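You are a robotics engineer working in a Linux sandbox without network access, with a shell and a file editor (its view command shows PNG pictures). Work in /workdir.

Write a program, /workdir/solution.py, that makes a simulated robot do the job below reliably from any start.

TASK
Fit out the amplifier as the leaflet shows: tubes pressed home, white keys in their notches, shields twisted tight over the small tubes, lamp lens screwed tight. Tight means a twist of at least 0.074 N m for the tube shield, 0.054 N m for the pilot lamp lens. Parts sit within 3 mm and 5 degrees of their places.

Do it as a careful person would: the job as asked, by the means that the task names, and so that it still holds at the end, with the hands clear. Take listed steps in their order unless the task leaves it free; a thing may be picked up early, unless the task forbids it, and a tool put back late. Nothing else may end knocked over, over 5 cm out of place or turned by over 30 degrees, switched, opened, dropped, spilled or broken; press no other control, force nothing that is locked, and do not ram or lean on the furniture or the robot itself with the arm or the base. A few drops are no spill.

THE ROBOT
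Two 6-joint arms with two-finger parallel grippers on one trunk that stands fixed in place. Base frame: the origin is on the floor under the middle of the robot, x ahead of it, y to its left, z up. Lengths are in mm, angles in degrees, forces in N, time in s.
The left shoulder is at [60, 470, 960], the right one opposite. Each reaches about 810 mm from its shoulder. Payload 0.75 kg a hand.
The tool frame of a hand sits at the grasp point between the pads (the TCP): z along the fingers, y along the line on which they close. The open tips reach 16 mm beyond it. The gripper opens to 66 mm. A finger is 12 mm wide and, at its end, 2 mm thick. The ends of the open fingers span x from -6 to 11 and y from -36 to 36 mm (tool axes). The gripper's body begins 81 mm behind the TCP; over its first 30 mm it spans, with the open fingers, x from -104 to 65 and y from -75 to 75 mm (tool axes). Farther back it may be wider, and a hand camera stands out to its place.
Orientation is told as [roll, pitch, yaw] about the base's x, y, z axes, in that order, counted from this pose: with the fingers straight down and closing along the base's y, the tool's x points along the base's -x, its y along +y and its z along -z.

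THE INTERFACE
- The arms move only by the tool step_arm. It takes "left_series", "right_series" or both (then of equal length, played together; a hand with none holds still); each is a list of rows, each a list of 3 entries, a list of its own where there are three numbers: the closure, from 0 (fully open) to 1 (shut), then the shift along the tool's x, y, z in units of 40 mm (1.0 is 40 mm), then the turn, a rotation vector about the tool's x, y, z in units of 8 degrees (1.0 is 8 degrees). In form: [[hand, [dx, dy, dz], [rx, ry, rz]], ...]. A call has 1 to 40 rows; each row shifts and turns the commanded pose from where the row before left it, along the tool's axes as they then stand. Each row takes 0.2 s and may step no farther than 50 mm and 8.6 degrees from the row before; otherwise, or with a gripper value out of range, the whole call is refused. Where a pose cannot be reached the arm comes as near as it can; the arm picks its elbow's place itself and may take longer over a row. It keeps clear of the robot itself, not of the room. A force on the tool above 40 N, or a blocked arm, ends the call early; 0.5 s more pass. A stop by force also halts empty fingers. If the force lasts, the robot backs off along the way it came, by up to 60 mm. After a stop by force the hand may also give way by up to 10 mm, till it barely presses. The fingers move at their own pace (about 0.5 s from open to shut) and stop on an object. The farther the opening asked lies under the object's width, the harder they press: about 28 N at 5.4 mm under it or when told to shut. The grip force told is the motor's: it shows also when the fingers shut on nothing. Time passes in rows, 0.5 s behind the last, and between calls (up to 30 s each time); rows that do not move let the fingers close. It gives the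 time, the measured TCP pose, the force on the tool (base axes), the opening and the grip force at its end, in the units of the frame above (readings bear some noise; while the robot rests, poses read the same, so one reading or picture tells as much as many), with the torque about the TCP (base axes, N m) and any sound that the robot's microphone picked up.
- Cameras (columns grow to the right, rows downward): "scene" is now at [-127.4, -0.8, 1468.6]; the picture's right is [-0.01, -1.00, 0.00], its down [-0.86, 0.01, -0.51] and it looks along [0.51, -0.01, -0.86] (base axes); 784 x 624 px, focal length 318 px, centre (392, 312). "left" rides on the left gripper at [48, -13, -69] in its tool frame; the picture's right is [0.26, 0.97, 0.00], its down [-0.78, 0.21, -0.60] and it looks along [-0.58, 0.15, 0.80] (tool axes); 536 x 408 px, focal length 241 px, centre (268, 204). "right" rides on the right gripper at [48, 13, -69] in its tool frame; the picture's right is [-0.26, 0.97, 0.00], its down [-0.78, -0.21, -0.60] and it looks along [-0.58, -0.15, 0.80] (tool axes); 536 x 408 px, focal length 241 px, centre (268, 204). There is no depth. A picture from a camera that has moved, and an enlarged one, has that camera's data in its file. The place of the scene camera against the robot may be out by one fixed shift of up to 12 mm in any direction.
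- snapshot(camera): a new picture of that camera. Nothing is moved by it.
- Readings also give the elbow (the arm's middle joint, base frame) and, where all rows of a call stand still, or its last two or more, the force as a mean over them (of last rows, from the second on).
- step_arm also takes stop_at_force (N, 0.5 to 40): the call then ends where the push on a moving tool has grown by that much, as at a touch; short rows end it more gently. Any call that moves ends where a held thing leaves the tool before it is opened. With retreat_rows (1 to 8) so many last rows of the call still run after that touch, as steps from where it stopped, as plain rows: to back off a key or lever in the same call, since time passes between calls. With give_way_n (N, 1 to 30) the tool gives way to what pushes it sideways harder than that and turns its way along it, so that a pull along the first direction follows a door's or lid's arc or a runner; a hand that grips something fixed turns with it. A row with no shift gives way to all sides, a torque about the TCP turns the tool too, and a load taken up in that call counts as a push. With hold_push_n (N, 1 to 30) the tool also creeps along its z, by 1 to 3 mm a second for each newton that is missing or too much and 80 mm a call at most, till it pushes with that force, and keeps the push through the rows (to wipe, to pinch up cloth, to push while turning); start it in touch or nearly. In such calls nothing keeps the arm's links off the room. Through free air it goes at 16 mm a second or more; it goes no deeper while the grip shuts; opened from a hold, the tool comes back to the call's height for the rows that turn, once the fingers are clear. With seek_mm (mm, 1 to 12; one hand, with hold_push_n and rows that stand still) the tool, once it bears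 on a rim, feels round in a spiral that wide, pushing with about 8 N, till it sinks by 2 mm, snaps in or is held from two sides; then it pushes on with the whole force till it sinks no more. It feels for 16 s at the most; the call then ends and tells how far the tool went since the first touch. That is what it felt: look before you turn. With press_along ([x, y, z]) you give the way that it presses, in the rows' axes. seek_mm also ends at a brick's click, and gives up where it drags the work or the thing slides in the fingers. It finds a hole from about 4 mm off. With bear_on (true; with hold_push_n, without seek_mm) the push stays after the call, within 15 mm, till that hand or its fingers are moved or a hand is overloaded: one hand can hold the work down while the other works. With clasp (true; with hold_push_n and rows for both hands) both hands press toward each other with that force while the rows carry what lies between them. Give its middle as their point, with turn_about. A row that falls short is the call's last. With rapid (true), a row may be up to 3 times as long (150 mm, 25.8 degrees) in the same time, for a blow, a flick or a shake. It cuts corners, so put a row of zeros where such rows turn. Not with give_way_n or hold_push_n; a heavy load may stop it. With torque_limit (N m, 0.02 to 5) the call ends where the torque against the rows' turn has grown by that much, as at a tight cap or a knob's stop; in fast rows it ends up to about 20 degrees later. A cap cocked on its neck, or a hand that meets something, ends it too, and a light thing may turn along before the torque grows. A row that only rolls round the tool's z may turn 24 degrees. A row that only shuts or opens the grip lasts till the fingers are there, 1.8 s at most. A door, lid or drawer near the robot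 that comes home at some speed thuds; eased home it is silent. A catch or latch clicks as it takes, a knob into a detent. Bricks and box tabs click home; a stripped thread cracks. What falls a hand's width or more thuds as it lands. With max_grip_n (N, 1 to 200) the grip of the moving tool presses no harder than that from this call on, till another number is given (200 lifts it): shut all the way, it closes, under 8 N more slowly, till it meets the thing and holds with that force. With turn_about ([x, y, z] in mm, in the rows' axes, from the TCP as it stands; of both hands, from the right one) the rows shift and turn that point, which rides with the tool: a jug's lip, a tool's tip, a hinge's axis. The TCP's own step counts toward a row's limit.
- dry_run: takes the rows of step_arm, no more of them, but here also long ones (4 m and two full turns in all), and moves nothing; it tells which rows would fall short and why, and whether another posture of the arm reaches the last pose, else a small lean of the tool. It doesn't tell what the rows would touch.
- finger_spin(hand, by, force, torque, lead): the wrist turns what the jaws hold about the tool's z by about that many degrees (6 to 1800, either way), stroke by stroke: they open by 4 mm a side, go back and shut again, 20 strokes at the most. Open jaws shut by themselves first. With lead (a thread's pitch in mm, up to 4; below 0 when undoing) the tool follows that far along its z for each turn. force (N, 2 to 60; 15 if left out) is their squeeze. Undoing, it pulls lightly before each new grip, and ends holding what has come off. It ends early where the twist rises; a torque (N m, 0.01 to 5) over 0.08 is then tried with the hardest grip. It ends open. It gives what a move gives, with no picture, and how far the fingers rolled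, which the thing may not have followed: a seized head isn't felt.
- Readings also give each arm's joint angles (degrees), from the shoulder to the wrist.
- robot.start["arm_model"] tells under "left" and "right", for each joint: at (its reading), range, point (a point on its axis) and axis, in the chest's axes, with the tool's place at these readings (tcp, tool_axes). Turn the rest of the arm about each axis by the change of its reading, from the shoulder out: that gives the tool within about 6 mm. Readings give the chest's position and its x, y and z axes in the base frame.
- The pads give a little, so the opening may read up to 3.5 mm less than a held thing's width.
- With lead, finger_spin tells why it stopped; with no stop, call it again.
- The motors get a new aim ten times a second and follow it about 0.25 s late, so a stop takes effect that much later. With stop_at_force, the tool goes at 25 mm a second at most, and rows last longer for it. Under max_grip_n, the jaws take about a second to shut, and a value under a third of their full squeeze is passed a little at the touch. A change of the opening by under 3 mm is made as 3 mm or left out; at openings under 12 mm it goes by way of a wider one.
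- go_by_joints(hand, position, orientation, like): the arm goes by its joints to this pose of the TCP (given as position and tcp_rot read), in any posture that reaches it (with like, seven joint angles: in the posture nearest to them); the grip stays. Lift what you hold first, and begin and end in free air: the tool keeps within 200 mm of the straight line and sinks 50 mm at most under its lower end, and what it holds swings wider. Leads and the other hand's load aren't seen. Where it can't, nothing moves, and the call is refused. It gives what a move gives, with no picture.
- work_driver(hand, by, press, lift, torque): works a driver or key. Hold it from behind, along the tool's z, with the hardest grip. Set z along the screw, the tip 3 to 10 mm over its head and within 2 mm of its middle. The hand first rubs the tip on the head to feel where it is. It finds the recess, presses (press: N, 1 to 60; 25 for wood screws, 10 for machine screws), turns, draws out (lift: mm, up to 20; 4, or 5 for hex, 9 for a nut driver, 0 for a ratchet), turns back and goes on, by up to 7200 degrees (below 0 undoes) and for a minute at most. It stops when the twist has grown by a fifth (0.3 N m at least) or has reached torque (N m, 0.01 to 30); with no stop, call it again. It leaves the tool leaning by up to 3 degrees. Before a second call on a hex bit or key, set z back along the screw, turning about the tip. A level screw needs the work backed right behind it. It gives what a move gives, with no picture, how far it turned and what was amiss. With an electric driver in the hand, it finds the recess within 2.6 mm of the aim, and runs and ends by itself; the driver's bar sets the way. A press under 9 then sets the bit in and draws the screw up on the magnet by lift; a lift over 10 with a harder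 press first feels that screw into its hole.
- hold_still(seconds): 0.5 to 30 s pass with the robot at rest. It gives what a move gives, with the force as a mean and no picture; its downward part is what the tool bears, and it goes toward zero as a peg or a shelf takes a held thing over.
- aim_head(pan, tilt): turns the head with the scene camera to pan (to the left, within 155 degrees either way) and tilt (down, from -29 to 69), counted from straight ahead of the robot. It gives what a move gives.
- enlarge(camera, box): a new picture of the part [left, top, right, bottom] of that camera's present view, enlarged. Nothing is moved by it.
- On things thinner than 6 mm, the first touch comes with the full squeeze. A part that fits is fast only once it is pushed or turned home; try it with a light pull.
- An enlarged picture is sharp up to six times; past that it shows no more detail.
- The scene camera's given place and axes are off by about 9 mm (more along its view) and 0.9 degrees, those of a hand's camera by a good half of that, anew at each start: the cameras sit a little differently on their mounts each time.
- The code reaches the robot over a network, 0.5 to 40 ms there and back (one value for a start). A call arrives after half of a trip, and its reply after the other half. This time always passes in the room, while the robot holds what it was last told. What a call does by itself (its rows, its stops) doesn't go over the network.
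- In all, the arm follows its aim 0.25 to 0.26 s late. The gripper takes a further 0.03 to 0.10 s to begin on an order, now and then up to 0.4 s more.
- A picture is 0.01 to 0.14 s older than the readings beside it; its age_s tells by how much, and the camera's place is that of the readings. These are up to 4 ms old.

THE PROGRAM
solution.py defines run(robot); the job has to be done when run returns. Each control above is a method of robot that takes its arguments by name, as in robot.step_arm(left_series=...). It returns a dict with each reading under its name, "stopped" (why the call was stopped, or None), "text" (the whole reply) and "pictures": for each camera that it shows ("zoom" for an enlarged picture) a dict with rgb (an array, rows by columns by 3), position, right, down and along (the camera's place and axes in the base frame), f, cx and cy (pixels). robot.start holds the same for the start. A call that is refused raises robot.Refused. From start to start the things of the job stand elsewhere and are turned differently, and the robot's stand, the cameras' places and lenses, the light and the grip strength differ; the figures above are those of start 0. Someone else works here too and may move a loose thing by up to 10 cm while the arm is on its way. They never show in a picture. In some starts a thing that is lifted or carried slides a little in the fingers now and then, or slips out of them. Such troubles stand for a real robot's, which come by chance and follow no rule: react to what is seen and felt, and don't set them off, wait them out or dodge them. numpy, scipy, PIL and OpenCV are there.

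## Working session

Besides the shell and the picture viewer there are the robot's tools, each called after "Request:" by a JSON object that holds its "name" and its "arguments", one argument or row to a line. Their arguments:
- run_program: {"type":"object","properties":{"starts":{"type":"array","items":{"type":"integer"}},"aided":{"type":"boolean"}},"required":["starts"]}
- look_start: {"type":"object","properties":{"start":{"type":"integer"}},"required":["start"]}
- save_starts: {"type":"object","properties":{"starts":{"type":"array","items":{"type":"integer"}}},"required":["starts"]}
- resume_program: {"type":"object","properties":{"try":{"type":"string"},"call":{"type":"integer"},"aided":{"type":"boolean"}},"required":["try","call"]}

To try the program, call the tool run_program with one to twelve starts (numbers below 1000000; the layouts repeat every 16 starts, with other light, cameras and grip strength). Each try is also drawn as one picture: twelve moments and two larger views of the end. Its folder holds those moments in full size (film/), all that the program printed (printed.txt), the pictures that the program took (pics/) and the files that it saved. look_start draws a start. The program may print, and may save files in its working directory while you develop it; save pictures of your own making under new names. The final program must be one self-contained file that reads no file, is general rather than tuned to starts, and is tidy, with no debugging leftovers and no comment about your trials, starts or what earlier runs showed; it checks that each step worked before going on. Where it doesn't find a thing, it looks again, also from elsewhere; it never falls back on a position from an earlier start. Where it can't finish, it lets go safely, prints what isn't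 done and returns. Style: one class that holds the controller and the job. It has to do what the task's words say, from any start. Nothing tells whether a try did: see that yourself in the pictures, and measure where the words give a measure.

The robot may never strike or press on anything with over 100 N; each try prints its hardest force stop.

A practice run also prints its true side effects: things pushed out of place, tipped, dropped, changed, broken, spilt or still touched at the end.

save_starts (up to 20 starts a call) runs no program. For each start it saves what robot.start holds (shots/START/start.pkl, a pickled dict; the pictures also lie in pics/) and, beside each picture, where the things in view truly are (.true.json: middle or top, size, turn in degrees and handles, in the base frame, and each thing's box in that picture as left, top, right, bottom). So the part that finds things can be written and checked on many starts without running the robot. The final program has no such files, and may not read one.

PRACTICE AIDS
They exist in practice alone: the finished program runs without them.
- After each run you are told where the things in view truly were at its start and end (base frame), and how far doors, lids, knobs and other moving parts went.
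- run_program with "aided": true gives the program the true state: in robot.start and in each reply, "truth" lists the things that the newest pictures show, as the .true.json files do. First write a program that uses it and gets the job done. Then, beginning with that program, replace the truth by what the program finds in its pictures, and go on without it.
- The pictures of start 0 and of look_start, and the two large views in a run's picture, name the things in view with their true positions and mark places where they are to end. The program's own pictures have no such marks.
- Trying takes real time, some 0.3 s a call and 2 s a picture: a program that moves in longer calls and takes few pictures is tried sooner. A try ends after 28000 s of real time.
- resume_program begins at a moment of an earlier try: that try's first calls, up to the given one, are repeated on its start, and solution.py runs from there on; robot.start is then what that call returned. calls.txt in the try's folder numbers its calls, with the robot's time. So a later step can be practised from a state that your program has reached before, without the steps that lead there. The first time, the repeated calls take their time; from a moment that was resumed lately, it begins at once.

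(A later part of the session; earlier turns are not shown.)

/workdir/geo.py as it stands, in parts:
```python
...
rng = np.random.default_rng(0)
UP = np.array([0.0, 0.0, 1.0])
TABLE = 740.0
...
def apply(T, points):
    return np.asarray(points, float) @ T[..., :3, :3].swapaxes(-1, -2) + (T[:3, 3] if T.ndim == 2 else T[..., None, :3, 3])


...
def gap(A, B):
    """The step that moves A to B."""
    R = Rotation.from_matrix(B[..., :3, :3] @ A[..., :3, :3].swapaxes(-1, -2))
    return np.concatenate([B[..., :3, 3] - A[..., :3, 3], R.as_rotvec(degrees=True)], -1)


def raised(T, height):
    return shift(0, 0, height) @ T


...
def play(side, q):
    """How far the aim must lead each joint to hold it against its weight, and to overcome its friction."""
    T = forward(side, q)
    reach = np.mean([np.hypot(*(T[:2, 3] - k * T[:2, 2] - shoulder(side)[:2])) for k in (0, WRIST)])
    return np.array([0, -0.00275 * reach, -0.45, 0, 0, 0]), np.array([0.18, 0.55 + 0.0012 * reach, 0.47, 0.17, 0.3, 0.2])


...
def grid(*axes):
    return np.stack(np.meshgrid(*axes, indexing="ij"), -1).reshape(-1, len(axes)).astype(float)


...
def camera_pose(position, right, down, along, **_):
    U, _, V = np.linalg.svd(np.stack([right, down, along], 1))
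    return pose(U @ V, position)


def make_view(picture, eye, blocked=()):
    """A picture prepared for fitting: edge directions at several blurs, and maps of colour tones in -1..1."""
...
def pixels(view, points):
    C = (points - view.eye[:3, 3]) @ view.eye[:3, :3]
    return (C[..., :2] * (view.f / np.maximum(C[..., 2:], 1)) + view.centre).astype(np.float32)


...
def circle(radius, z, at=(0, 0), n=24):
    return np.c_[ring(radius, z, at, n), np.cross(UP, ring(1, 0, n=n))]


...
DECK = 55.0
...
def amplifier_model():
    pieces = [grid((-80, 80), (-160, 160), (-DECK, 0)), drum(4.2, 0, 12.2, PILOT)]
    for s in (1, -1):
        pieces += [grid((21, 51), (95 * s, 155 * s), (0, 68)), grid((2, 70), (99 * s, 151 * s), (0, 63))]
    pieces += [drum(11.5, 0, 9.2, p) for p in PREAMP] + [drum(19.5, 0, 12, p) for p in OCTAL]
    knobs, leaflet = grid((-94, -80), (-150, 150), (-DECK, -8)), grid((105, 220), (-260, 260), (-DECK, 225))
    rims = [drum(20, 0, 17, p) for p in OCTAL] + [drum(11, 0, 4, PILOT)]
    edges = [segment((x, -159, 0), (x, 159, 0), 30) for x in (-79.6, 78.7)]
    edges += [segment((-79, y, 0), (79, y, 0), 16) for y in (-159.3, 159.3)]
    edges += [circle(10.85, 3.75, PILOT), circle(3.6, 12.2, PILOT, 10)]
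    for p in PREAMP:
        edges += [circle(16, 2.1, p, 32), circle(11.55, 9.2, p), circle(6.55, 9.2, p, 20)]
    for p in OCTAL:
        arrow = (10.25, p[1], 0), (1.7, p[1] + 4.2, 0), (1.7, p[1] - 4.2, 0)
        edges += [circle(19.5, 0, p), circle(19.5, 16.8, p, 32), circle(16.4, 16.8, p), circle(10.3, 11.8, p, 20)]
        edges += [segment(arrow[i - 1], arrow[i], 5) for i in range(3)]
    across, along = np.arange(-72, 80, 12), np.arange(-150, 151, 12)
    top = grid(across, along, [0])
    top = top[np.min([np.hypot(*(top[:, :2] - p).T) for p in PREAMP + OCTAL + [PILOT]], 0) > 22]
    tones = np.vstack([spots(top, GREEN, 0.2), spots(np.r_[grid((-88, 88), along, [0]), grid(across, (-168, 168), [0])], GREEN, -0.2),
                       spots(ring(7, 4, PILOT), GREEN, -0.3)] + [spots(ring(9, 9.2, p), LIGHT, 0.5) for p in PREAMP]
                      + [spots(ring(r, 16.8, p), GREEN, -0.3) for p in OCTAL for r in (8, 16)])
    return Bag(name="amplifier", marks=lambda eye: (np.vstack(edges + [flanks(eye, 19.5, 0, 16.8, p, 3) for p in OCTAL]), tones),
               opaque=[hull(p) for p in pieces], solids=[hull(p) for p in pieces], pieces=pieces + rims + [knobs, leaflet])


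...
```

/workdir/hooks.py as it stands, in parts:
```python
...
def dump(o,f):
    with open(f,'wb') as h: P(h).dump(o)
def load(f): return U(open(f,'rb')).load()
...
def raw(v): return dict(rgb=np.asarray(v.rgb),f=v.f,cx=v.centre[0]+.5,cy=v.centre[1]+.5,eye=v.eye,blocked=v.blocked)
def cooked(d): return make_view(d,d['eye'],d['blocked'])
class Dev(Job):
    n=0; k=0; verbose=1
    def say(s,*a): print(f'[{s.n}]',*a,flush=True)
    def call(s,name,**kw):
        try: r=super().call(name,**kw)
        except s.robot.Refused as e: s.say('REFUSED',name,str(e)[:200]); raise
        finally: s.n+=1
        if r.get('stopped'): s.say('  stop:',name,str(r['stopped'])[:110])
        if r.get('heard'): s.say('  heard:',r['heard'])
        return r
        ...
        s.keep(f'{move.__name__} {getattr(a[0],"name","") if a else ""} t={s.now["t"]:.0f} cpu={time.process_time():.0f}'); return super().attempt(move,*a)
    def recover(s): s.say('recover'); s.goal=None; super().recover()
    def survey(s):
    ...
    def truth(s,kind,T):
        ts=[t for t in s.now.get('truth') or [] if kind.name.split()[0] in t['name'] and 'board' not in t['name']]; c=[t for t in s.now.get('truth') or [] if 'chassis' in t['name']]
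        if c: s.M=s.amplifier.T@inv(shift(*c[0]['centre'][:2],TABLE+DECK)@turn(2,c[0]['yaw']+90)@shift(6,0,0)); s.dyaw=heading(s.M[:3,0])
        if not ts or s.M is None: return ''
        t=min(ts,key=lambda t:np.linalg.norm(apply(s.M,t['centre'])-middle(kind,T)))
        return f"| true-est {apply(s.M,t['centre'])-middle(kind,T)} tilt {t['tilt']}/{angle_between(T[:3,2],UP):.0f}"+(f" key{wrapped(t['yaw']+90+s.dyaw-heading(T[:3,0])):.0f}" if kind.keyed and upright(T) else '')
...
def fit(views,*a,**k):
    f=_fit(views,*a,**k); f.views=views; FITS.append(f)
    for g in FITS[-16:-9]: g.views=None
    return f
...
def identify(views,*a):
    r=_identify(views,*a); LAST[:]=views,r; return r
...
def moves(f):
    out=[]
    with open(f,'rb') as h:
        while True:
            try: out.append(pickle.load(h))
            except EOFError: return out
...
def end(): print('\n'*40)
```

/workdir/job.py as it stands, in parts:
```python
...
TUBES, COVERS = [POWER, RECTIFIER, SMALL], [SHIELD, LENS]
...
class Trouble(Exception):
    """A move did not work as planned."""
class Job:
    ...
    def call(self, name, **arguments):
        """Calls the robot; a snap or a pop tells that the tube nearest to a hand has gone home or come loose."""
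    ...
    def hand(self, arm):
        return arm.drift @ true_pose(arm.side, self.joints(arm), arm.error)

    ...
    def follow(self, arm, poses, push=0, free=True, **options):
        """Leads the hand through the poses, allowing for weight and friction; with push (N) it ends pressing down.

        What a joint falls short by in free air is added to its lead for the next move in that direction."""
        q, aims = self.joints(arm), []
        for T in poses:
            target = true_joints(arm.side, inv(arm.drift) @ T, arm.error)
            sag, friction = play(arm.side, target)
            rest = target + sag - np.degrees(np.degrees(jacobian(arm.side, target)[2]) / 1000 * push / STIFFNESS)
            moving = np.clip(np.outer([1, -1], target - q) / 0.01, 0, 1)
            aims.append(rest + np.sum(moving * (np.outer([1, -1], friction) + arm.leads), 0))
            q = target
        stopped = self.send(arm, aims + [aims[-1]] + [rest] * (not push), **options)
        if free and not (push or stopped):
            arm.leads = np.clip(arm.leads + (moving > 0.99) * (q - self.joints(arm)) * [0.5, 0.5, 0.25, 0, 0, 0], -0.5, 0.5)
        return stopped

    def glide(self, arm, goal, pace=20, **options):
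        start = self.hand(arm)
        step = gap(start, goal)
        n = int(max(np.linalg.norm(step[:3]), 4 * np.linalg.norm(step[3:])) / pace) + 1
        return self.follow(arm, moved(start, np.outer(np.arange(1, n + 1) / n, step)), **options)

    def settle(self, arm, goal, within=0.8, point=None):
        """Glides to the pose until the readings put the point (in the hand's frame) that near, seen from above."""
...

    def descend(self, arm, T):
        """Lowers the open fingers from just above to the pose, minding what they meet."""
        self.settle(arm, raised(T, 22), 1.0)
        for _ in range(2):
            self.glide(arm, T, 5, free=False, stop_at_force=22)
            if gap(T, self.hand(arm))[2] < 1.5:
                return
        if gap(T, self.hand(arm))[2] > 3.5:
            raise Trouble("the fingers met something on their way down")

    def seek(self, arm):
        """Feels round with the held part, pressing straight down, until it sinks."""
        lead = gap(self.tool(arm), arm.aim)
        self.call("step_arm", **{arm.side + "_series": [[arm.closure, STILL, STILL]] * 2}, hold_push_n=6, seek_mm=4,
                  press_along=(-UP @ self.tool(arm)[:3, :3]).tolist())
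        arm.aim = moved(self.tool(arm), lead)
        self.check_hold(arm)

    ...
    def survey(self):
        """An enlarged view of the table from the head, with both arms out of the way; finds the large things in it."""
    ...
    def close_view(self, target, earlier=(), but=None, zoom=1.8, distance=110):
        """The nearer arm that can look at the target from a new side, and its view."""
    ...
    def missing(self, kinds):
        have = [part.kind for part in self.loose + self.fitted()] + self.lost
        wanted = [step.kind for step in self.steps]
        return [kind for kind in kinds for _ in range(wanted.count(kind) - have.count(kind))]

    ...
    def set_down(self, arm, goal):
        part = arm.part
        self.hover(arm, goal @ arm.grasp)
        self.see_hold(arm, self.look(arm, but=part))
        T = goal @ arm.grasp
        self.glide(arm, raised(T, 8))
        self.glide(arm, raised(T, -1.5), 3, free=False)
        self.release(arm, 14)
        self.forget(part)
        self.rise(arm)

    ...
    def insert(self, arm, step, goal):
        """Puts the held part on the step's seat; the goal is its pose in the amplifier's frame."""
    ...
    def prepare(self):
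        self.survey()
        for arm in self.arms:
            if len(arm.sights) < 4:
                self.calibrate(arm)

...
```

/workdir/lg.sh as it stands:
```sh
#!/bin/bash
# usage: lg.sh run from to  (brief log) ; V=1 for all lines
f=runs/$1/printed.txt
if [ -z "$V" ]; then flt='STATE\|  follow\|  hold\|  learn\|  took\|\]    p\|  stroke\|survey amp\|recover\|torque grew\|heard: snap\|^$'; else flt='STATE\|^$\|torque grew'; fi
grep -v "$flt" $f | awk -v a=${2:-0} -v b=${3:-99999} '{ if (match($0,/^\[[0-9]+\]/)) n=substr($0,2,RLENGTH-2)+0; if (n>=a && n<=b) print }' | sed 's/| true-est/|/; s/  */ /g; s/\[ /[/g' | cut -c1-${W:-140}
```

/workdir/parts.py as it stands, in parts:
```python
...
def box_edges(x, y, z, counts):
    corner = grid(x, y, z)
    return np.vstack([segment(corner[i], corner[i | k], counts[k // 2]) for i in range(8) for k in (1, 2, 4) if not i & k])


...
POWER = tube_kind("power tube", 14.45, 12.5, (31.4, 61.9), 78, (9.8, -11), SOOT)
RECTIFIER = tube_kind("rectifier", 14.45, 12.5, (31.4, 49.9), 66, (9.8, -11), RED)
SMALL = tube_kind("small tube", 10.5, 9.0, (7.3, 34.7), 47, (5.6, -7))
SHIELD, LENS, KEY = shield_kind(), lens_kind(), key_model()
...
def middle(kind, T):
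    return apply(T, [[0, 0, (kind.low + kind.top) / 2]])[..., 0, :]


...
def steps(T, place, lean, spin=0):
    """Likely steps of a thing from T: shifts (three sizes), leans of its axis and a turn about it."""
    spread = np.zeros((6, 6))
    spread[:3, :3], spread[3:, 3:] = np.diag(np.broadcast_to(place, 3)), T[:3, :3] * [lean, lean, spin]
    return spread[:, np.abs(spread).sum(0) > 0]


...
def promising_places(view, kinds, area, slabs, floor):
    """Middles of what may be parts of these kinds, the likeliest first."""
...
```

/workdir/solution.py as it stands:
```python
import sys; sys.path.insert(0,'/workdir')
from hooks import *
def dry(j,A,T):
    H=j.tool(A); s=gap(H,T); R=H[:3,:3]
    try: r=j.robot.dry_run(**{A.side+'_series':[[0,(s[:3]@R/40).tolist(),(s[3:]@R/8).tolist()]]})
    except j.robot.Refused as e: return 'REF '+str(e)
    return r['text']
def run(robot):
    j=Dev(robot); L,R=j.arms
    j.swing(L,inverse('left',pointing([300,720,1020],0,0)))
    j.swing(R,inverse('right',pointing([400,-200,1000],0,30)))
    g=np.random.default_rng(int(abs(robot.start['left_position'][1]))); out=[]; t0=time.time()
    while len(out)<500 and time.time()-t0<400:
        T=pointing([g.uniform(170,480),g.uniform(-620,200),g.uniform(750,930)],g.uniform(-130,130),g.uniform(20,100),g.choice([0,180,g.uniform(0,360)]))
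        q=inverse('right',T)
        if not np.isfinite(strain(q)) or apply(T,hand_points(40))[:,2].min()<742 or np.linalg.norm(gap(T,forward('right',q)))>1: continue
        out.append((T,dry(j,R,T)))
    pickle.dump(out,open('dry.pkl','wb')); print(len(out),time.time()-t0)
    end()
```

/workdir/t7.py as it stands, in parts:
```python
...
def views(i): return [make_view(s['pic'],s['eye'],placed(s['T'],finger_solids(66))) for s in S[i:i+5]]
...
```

View /workdir/tmp/m.png

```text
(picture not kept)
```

```bash
cd /workdir; cat > tmp/a.py <<'E'
from hooks import *
ims=[]
for l in (0,3,6,7,13,15):
    S=pickle.load(open(f'shots/{l}/start.pkl','rb')); p=S['pictures']['scene']
    eye,A,sl=pickle.load(open(f'tmp/base{l}.pkl','rb'))
    v=make_view(p,camera_pose(**p)); im=cv2.resize(np.asarray(p['rgb'])[...,::-1],None,fx=2,fy=2,interpolation=cv2.INTER_CUBIC)
    for u in pixels(v,apply(A,box_edges((105,220),(-260,260),(-55,225),(12,20,6))[:,:3])): cv2.circle(im,(int(2*u[0]+1),int(2*u[1]+1)),1,(0,255,0),-1)
    u=(2*pixels(v,apply(A,[100,0,50]))).astype(int); ims.append(im[max(u[1]-230,0):max(u[1]-230,0)+400,u[0]-250:u[0]+250])
cv2.imwrite('tmp/m.png',np.vstack([np.hstack(ims[:3]),np.hstack(ims[3:])]))
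E
./py tmp/a.py; python -c "
import json,glob
for f in sorted(glob.glob('/workdir/shots/7/pics/*true.json')): print([ (t['name']) for t in json.load(open(f))] if isinstance(json.load(open(f)),list) else json.load(open(f)).keys())"
```

```text
dict_keys(['time_s', 'things'])
dict_keys(['time_s', 'things'])
dict_keys(['time_s', 'things'])
```

View /workdir/tmp/m.png

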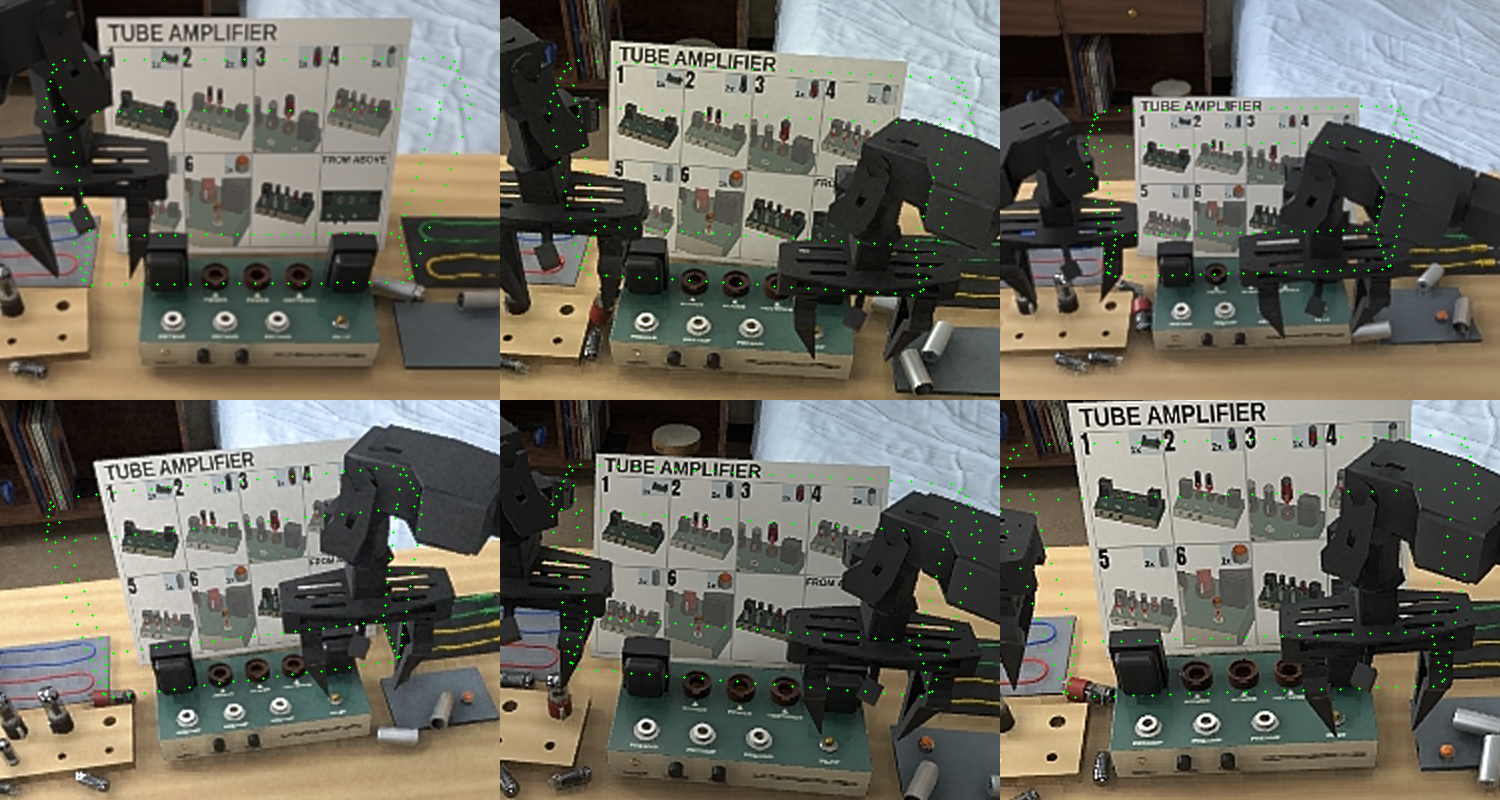

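```bash
cd /workdir; cat > tmp/a.py <<'E'
from hooks import *
C={0:dict(TL=(97,19),TR=(411,19),BR=(387,253),BL=(122,250)),7:dict(TL=(95,61),BL=(138,265)),13:dict(TL=(94,54),TR=(389,66),BL=(107,255)),3:dict(TL=(110,42),TR=(407,62)),6:dict(TL=(133,97),TR=(359,97),BL=(139,256)),15:dict(TL=(70,3),BL=(110,255))}
for l,c in C.items():
    S=pickle.load(open(f'shots/{l}/start.pkl','rb')); p=S['pictures']['scene']
    eye,A,sl=pickle.load(open(f'tmp/base{l}.pkl','rb'))
    v=make_view(p,camera_pose(**p)); u=(2*pixels(v,apply(A,[100,0,50]))).astype(int); o=np.array([u[0]-250,max(u[1]-230,0)])
    f=fit([v],AMPLIFIER,A,steps(A,(8,8,8),1,1)); E=inv(f.T)@v.eye
    def ray(k): return E[:3,:3]@np.r_[((o+c[k]-.5)/2-v.centre)/v.f,1]
    e=E[:3,3]; out={}
    for k in c:
        if k[0]=='B': r=ray(k); out[k]=e+r*(-55-e[2])/r[2]
    if 'TR' in c:
        a,b=ray('TL')/-ray('TL')[2],ray('TR')/-ray('TR')[2]
        for W in (420,440): t=W/np.linalg.norm(a-b); out[f'top{W}']=np.r_[e+a*t,e+b*t]
    elif 'BL' in out: r=ray('TL'); out['TL']=e+r*(out['BL'][1]-e[1])/r[1]
    print(l,{k:w.round() for k,w in out.items()})
E
./py tmp/a.py
```

```text
0 {'BR': array([ 152., -213.,  -55.]), 'BL': array([155., 207., -55.]), 'top420': array([ 298.,  219.,  210.,  301., -201.,  210.]), 'top440': array([ 342.,  227.,  189.,  346., -213.,  189.])}
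7 {'BL': array([145., 198., -55.]), 'TL': array([301., 198., 207.])}
13 {'BL': array([134., 202., -55.]), 'top420': array([ 280.,  231.,  206.,  287., -189.,  206.]), 'top440': array([ 323.,  241.,  182.,  330., -198.,  182.])}
3 {'top420': array([ 308.,  204.,  207.,  279., -215.,  207.]), 'top440': array([ 356.,  215.,  184.,  325., -224.,  184.])}
6 {'BL': array([148., 203., -55.]), 'top420': array([ 307.,  203.,  199.,  288., -217.,  199.]), 'top440': array([ 354.,  210.,  175.,  334., -230.,  175.])}
15 {'BL': array([147., 188., -55.]), 'TL': array([278., 188., 214.])}
```

```bash
cd /workdir; V=1 ./lg.sh 036_start17 282 530 | grep -v "learn\|survey\|snap" | cut -c1-135; cat > tmp/a.py <<'E'
from hooks import *
for run,a,b in (('036_start17',297,309),('036_start17',336,348),('036_start17',456,469)):
    print(run)
    for m in moves(f'runs/{run}/moves.pkl'):
        if a<=m['n']<=b: print(m['n'],m['side'],m['held'],'miss',m['miss'],'F',m['F'],str(m['stop'])[:60])
E
./py tmp/a.py;  ls runs/036_start17 | grep '^o04[4-9]'
```

```text
[282] take power tube left cost 8/20 beta50 camv slack9 -> stand
[290] follow m0.40/230 [-0.8 -0.9 -0.6] | [-2. 0.3 -1.1] tilt 92/91
[292] follow m0.39/286 [0.5 -0.3 0. ] | [-2.5 0.6 -1.2] tilt 92/92
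[298] took F[-0.9 -1.1 -2.2] M[-0.13, 0.03, -0.03] w27.3 g32.9 [-0.1 0.1 0.7 0.3 -0.1 -0.3]
[305] hold 48 51 50 [0.1 0.8 0.1 0.7 -0.2 0. ] | [0.8 -0.4 1.4] tilt 0/0 key-133
[323] inspect [313. -1. 783.] power tube m0.50 161 [311.3 -5.4 784.8] tilt0 key 48 True | [2. 2.7 -0.8] tilt 0/0 key-0
[323] take power tube left cost 0/12 beta10 camv slack14 -> stand
[332] follow m0.37/216 [-1.5 -1.1 0.4] | [3.6 3.8 -1.2] tilt 0/2 key-0
[334] follow m0.42/228 [2.2 3.4 -1. ] | [1.4 0.4 -0.2] tilt 0/1 key-0
[339] took F[-1.2 1.2 -0.7] M[0.08, 0.0, 0.02] w27.6 g32.7 [-0. -0. -0.3 -0.1 0.1 -0. ]
[344] hold 46 37 37 21 [-0.8 1. 0.1 1.3 0.4 -0.9] | [-2.8 -1.3 1. ] tilt 3/3 key0
[357] inspect [313. 2. 784.] power tube m0.43 133 [311.7 1.7 783.9] tilt0 key 179 True | [-2.4 -1.3 0.1] tilt 0/0 key1
[357] take power tube right cost 0/0 beta30 camv slack14 -> seat
[367] follow m0.53/153 [-1.4 -2.6 0.4] | [-1. 1.3 -0.3] tilt 0/0 key1
[369] follow m0.42/260 [0.3 0.1 -0.3] | [-1.3 1.2 0.1] tilt 0/0 key1
[373] took F[0.1 1.7 0.2] M[-0.14, 0.03, -0.1] w26.9 g32.8 [0.4 0.2 0.8 -0.1 0. -0.2]
[378] hold 47 43 48 33 [0.2 -0.2 0.5 -0.4 -0. 0.5] | [-2.4 -1.8 0.3] tilt 1/1 key0
[380] hold 58 58 59 38 [0. -0. 0.1 0.1 -0.1 -0. ] | [-2.3 -1.1 -0.1] tilt 0/0 key-0
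[384] p0 [0.2 0. 1.3 0.1 -0.1 0.1] F[-0.6 0.7 2.1] M[-0.01, 0.04, 0.04] w26.9 g33.1
[385] p8 [0.2 0.2 -0.1 0.3 -0.1 0.1] F[1. 2.4 16.9] M[-0.32, 0.29, -0.2] w26.9 g33.2
[386] p0 [0.1 0.1 0.1 0.2 -0.1 0.1] F[3.1 2.8 2.1] M[-0.17, -0.01, -0.05] w26.9 g32.4
[388] drag rectifier left cost 11 [-80. 0. 0.] from [425.3 123.4 755.7]
[398] follow m0.44/266 [-0.1 -1.5 -0.5] | [-0.3 1.8 -0.1] tilt 92/93
[400] follow m0.40/215 [0.7 0.4 -0.3] | [-1. 1.5 0.1] tilt 92/93
[413] REFUSED go_by_joints it found no way there; nothing moved
[416] REFUSED go_by_joints it found no way there; nothing moved
[419] REFUSED go_by_joints it found no way there; nothing moved
Trouble: no free way for the arm
[420] recover
[444] inspect [346. 123. 756.] rectifier m0.38 127 [346.8 124.2 755.7] tilt93 | [0.1 0.3 -0.7] tilt 92/93
[444] take rectifier left cost 3/16 beta70 camv slack14 -> stand
[451] follow m0.45/285 [0.6 -0.8 -0. ] | [-0.5 1.1 -0.7] tilt 92/93
[453] follow m0.45/281 [0.1 -0.4 0.3] | [-0.6 1.5 -1. ] tilt 92/92
[459] took F[-1.3 1.4 -0.6] M[0.02, 0.01, -0.02] w27.4 g33.0 [0.8 0. 1.3 -0.1 -0.1 -0. ]
[465] hold 56 59 59 [1.5 0.8 -0.2 0.7 -0.7 0. ] | [-0.5 -0.7 2.3] tilt 1/1 key-117
[479] inspect [312. 1. 785.] rectifier m0.22 37 [276.4 22.8 760.6] tilt78 REJECT 
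[501] inspect [593. 218. 772.] rectifier m0.17 11 [607.9 213.7 746.9] tilt97 REJECT 
[512] inspect [604. 243. 760.] rectifier m0.16 6 [612.1 266.8 772.7] tilt0 REJECT 
[521] inspect [609. 356. 759.] rectifier m0.25 41 [642.9 376.4 776.1] tilt18 REJECT 
[530] inspect [606. 323. 758.] rectifier m0.17 7 [611.1 336. 775.3] tilt7 REJECT 
036_start17
298 left True miss [-0.6  0.4 -1.1  0.1 -0.1 -0.3] F [-0.9, -1.1, -2.2] None
306 left True miss [-0.5 -1.1  0.2 -0.  -0.  -0.2] F [-0.8, -0.7, -0.5] None
307 left True miss [-0.6 -0.8  0.3 -0.3  0.2  0.1] F [0.6, 1.3, -0.1] None
309 left False miss [-0.7 -0.1  0.  -0.3  0.1  0.1] F [0.4, 1.7, 0.2] None
036_start17
336 left False miss [-0.5  0.5  0.5  0.   0.1 -0. ] F [-3.3, 2.6, 0.5] None
337 left False miss [-0.7  1.  -1.1  0.2  0.2  0.1] F [0.0, 0.6, -0.5] None
339 left True miss [-0.2  0.7  0.2  0.3 -0.3  0. ] F [-1.2, 1.2, -0.7] None
345 left True miss [-0.6  1.1 -0.8  0.4  0.2 -0.1] F [-1.8, 2.4, -1.6] None
346 left True miss [-0.7  1.6  0.6  0.3  0.  -0.1] F [-2.5, 3.8, -1.3] None
348 left False miss [-1.1  0.7  1.   0.   0.1 -0.1] F [1.1, -2.4, 0.3] None
036_start17
456 left False miss [-0.1  0.5 -1.1  0.1  0.2  0.1] F [-1.5, 0.9, 0.7] None
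457 left False miss [ 1.1  0.1 -0.6  0.1 -0.   0.1] F [-1.8, 1.4, 0.4] None
459 left True miss [-0.6  0.9 -0.8  0.2  0.  -0.1] F [-1.3, 1.4, -0.6] None
466 left True miss [-1.   0.8 17.7 -0.2  0.2  0.1] F [-1.4, 5.0, 2.8] None
467 left True miss [-1.5  1.1 25.7  0.5  0.5 -0.1] F [-0.8, 2.3, 2.2] None
469 left False miss [-1.9  0.9 18.4  1.4  1.  -0.2] F [0.0, 4.1, -0.1] None
o0444_inspect.jpg
o0451_follow.jpg
o0453_follow.jpg
o0465_hold.jpg
o0479_inspect.jpg
o0488_survey.jpg
```

```bash
cd /workdir; cat > tmp/a.py <<'E'
from hooks import *
ims=[]
for run,n in (('036_start18',360),('036_start18',153),('036_start18',381),('036_start17',166),('036_start25',130),('036_start18',126)):
    vs,kinds,place,slabs=load(f'runs/{run}/inspect_{n}.pkl'); views=[cooked(v) for v in vs]
    f=identify(views,[SMALL],place,slabs,TABLE); row=[]
    for v in views[:2]:
        u=pixels(v,middle(SMALL,f.T)).astype(int); x0,y0=np.clip(u-[185,125],0,v.size-[370,250]); row.append(np.asarray(v.rgb)[y0:y0+250,x0:x0+370,::-1])
    print(run,n,round(f.match,2),round(f.merit),views[0].size,views[0].f); ims.append(np.hstack(row))
cv2.imwrite('tmp/m.png',np.vstack([np.hstack(ims[i:i+2]) for i in (0,2,4)]))
E
./py tmp/a.py
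```

```text
036_start18 360 0.27 44 [536 408] 433.5
036_start18 153 0.31 60 [536 408] 433.5
036_start18 381 0.27 45 [536 408] 433.5
036_start17 166 0.33 68 [536 408] 433.5
036_start25 130 0.33 67 [536 408] 433.5
036_start18 126 0.48 101 [536 408] 433.5
```

View /workdir/tmp/m.png

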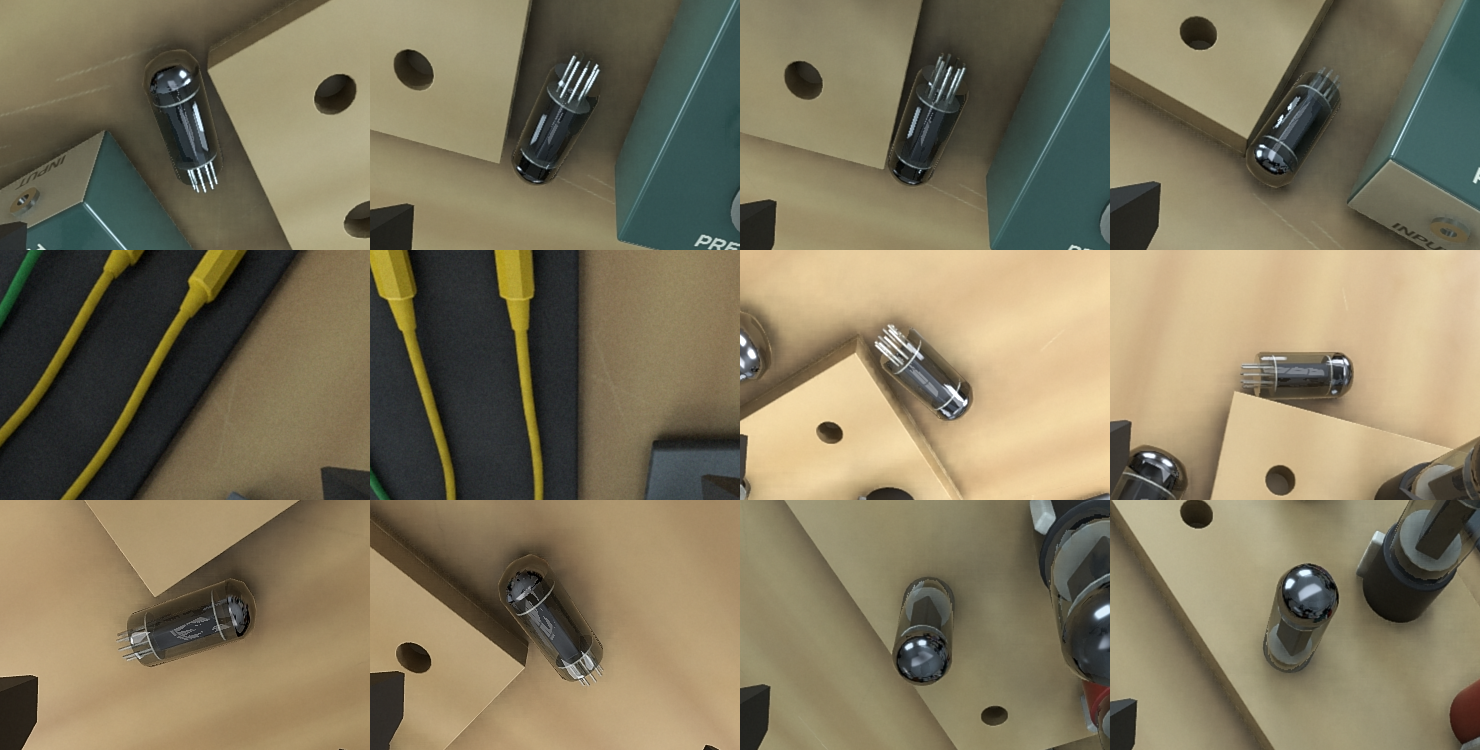

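```bash
cd /workdir; mkdir -p old/c6; cp geo.py parts.py plan.py job.py hooks.py old/c6/; df -h . | tail -1; rm -rf runs/036_start{17,20,25}/pics runs/0[012]*_start*/pics; cat > ed.py <<'E'
def sub(f,*pairs):
    s=open(f).read()
    for a,b in zip(pairs[::2],pairs[1::2]):
        assert s.count(a)==1,(f,s.count(a),a[:80])
        s=s.replace(a,b)
    open(f,'w').write(s)
def block(f,start,end,new):
    s=open(f).read(); assert s.count(start)==1,(s.count(start),start)
    i=s.index(start); j=s.index(end,i+1) if end else len(s)
    open(f,'w').write(s[:i]+new+s[j:])
E
./py - <<'E'
from ed import *
sub('geo.py',"""    knobs, leaflet = grid((-94, -80), (-150, 150), (-DECK, -8)), grid((105, 220), (-260, 260), (-DECK, 225))
""","""    knobs = grid((-94, -80), (-150, 150), (-DECK, -8))
    leaflet = np.r_[grid((120, 330), (-245, 245), [-DECK]), grid((265, 330), (-245, 245), [220])]
""","""    return np.array([0, -0.00275 * reach, -0.45, 0, 0, 0]), np.array([0.18, 0.55 + 0.0012 * reach, 0.47, 0.17, 0.3, 0.2])""",
"""    return np.array([0, -0.00295 * reach, -0.3, 0, 0, 0]), np.array([0.17, 0.62 + 0.0012 * reach, 0.5, 0.17, 0.3, 0.2])""")
sub('job.py',"[0.5, 0.5, 0.25, 0, 0, 0], -0.5, 0.5)","[0.2, 0.25, 0.15, 0, 0, 0], -0.6, 0.6)")
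block('job.py',"    def descend(","    def seek(",'''    def lower(self, arm, T):
        """Lowers the hand the last bit to the pose, minding what it meets."""
        for _ in range(4):
            stopped = self.glide(arm, T, 5, free=False, stop_at_force=22)
            if stopped or gap(T, self.hand(arm))[2] < 1.7:
                break
        if gap(T, self.hand(arm))[2] > 4:
            raise Trouble("the hand met something on its way down")

    def descend(self, arm, T):
        self.settle(arm, raised(T, 22), 1.0)
        self.lower(arm, T)

''')
sub('job.py',"        self.glide(arm, raised(T, -1.5), 3, free=False)\n","        self.lower(arm, raised(T, -1.5))\n")
sub('hooks.py',"    def call(s,name,**kw):\n","    limit=1750; troubles=0; most=6\n    def call(s,name,**kw):\n        if s.n>s.limit or s.troubles>s.most: raise Abort()\n",
"class Dev(Job):","class Abort(Exception): pass\nclass Dev(Job):",
"def recover(s): s.say('recover');","def recover(s): s.troubles+=1; s.say('recover');")
E
cat > collect.py <<'E'
import sys; sys.path.insert(0,'/workdir')
from hooks import *
NAMES={'power tube':POWER,'rectifier tube':RECTIFIER,'small glass tube':SMALL,'tube shield':SHIELD,'pilot lamp lens':LENS}
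def packed(v): d=raw(v); d['rgb']=cv2.imencode('.png',d['rgb'])[1]; return d
def run(robot):
    j=Dev(robot); j.prepare(); view=j.survey()
    tr=j.call('snapshot',camera='scene')['truth']; j.truth(LENS,np.eye(4))
    things=[dict(t,centre=apply(j.M,t['centre']),yaw=t.get('yaw',0)+90+j.dyaw) for t in tr if 'centre' in t]
    true=[t for t in things if t['name'] in NAMES]
    table = grid(np.arange(240, j.amplifier.T[0, 3] + 110, 3), np.arange(-660, 660, 3))
    cands=[p for ks in (TUBES,COVERS) for p in promising_places(view,j.missing(ks),table,j.slabs,TABLE)]
    false=[p for p in cands if min(np.linalg.norm(p[:2]-t['centre'][:2]) for t in true)>35][:6]
    false+=[t['centre'] for t in things if 'plug' in t['name'] and t['centre'][0]<680][:2]
    print('missed',[(t['name'],t['centre']) for t in true if min(np.linalg.norm(p[:2]-t['centre'][:2]) for p in cands)>22],len(cands),len(true))
    D=dict(survey=packed(view),amp=j.amplifier.T,slabs=j.slabs,things=things,cases=[],sweep=[])
    todo=[(t['centre']+np.r_[rng.normal(size=2)*4,0],t) for t in true]+[(p,None) for p in false]
    for place,t in sorted(todo,key=lambda c:-c[0][1]):
        views=[]
        try:
            for k in range(2 if t is None else 5 if NAMES[t['name']].keyed and t['tilt']<40 else 3):
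                views.append(j.close_view(place if k<2 else place-UP*15*(t['tilt']<40 and NAMES[t['name']].keyed),views)[1])
        except Trouble as e: print(e,place)
        D['cases'].append((place,t,[packed(v) for v in views]))
    for slab in j.slabs[::-1]:
        for target in slab.T[:3,3]+grid((-70,70),(-80,80),[0]):
            try: D['sweep'].append((target,packed(j.close_view(target,zoom=1,distance=130)[1])))
            except Trouble as e: print(e,target)
    dump(D,'data.pkl')
    import resource; print('RSS',resource.getrusage(0).ru_maxrss//1000,j.n,j.now['t'])
    end()
E
cp collect.py solution.py; free -m
```

```text
/dev/vda        252G  6.0G   76G   8% /
               total        used        free      shared  buff/cache   available
Mem:            3984         375        3459          13         394        3609
Swap:              0           0           0
```

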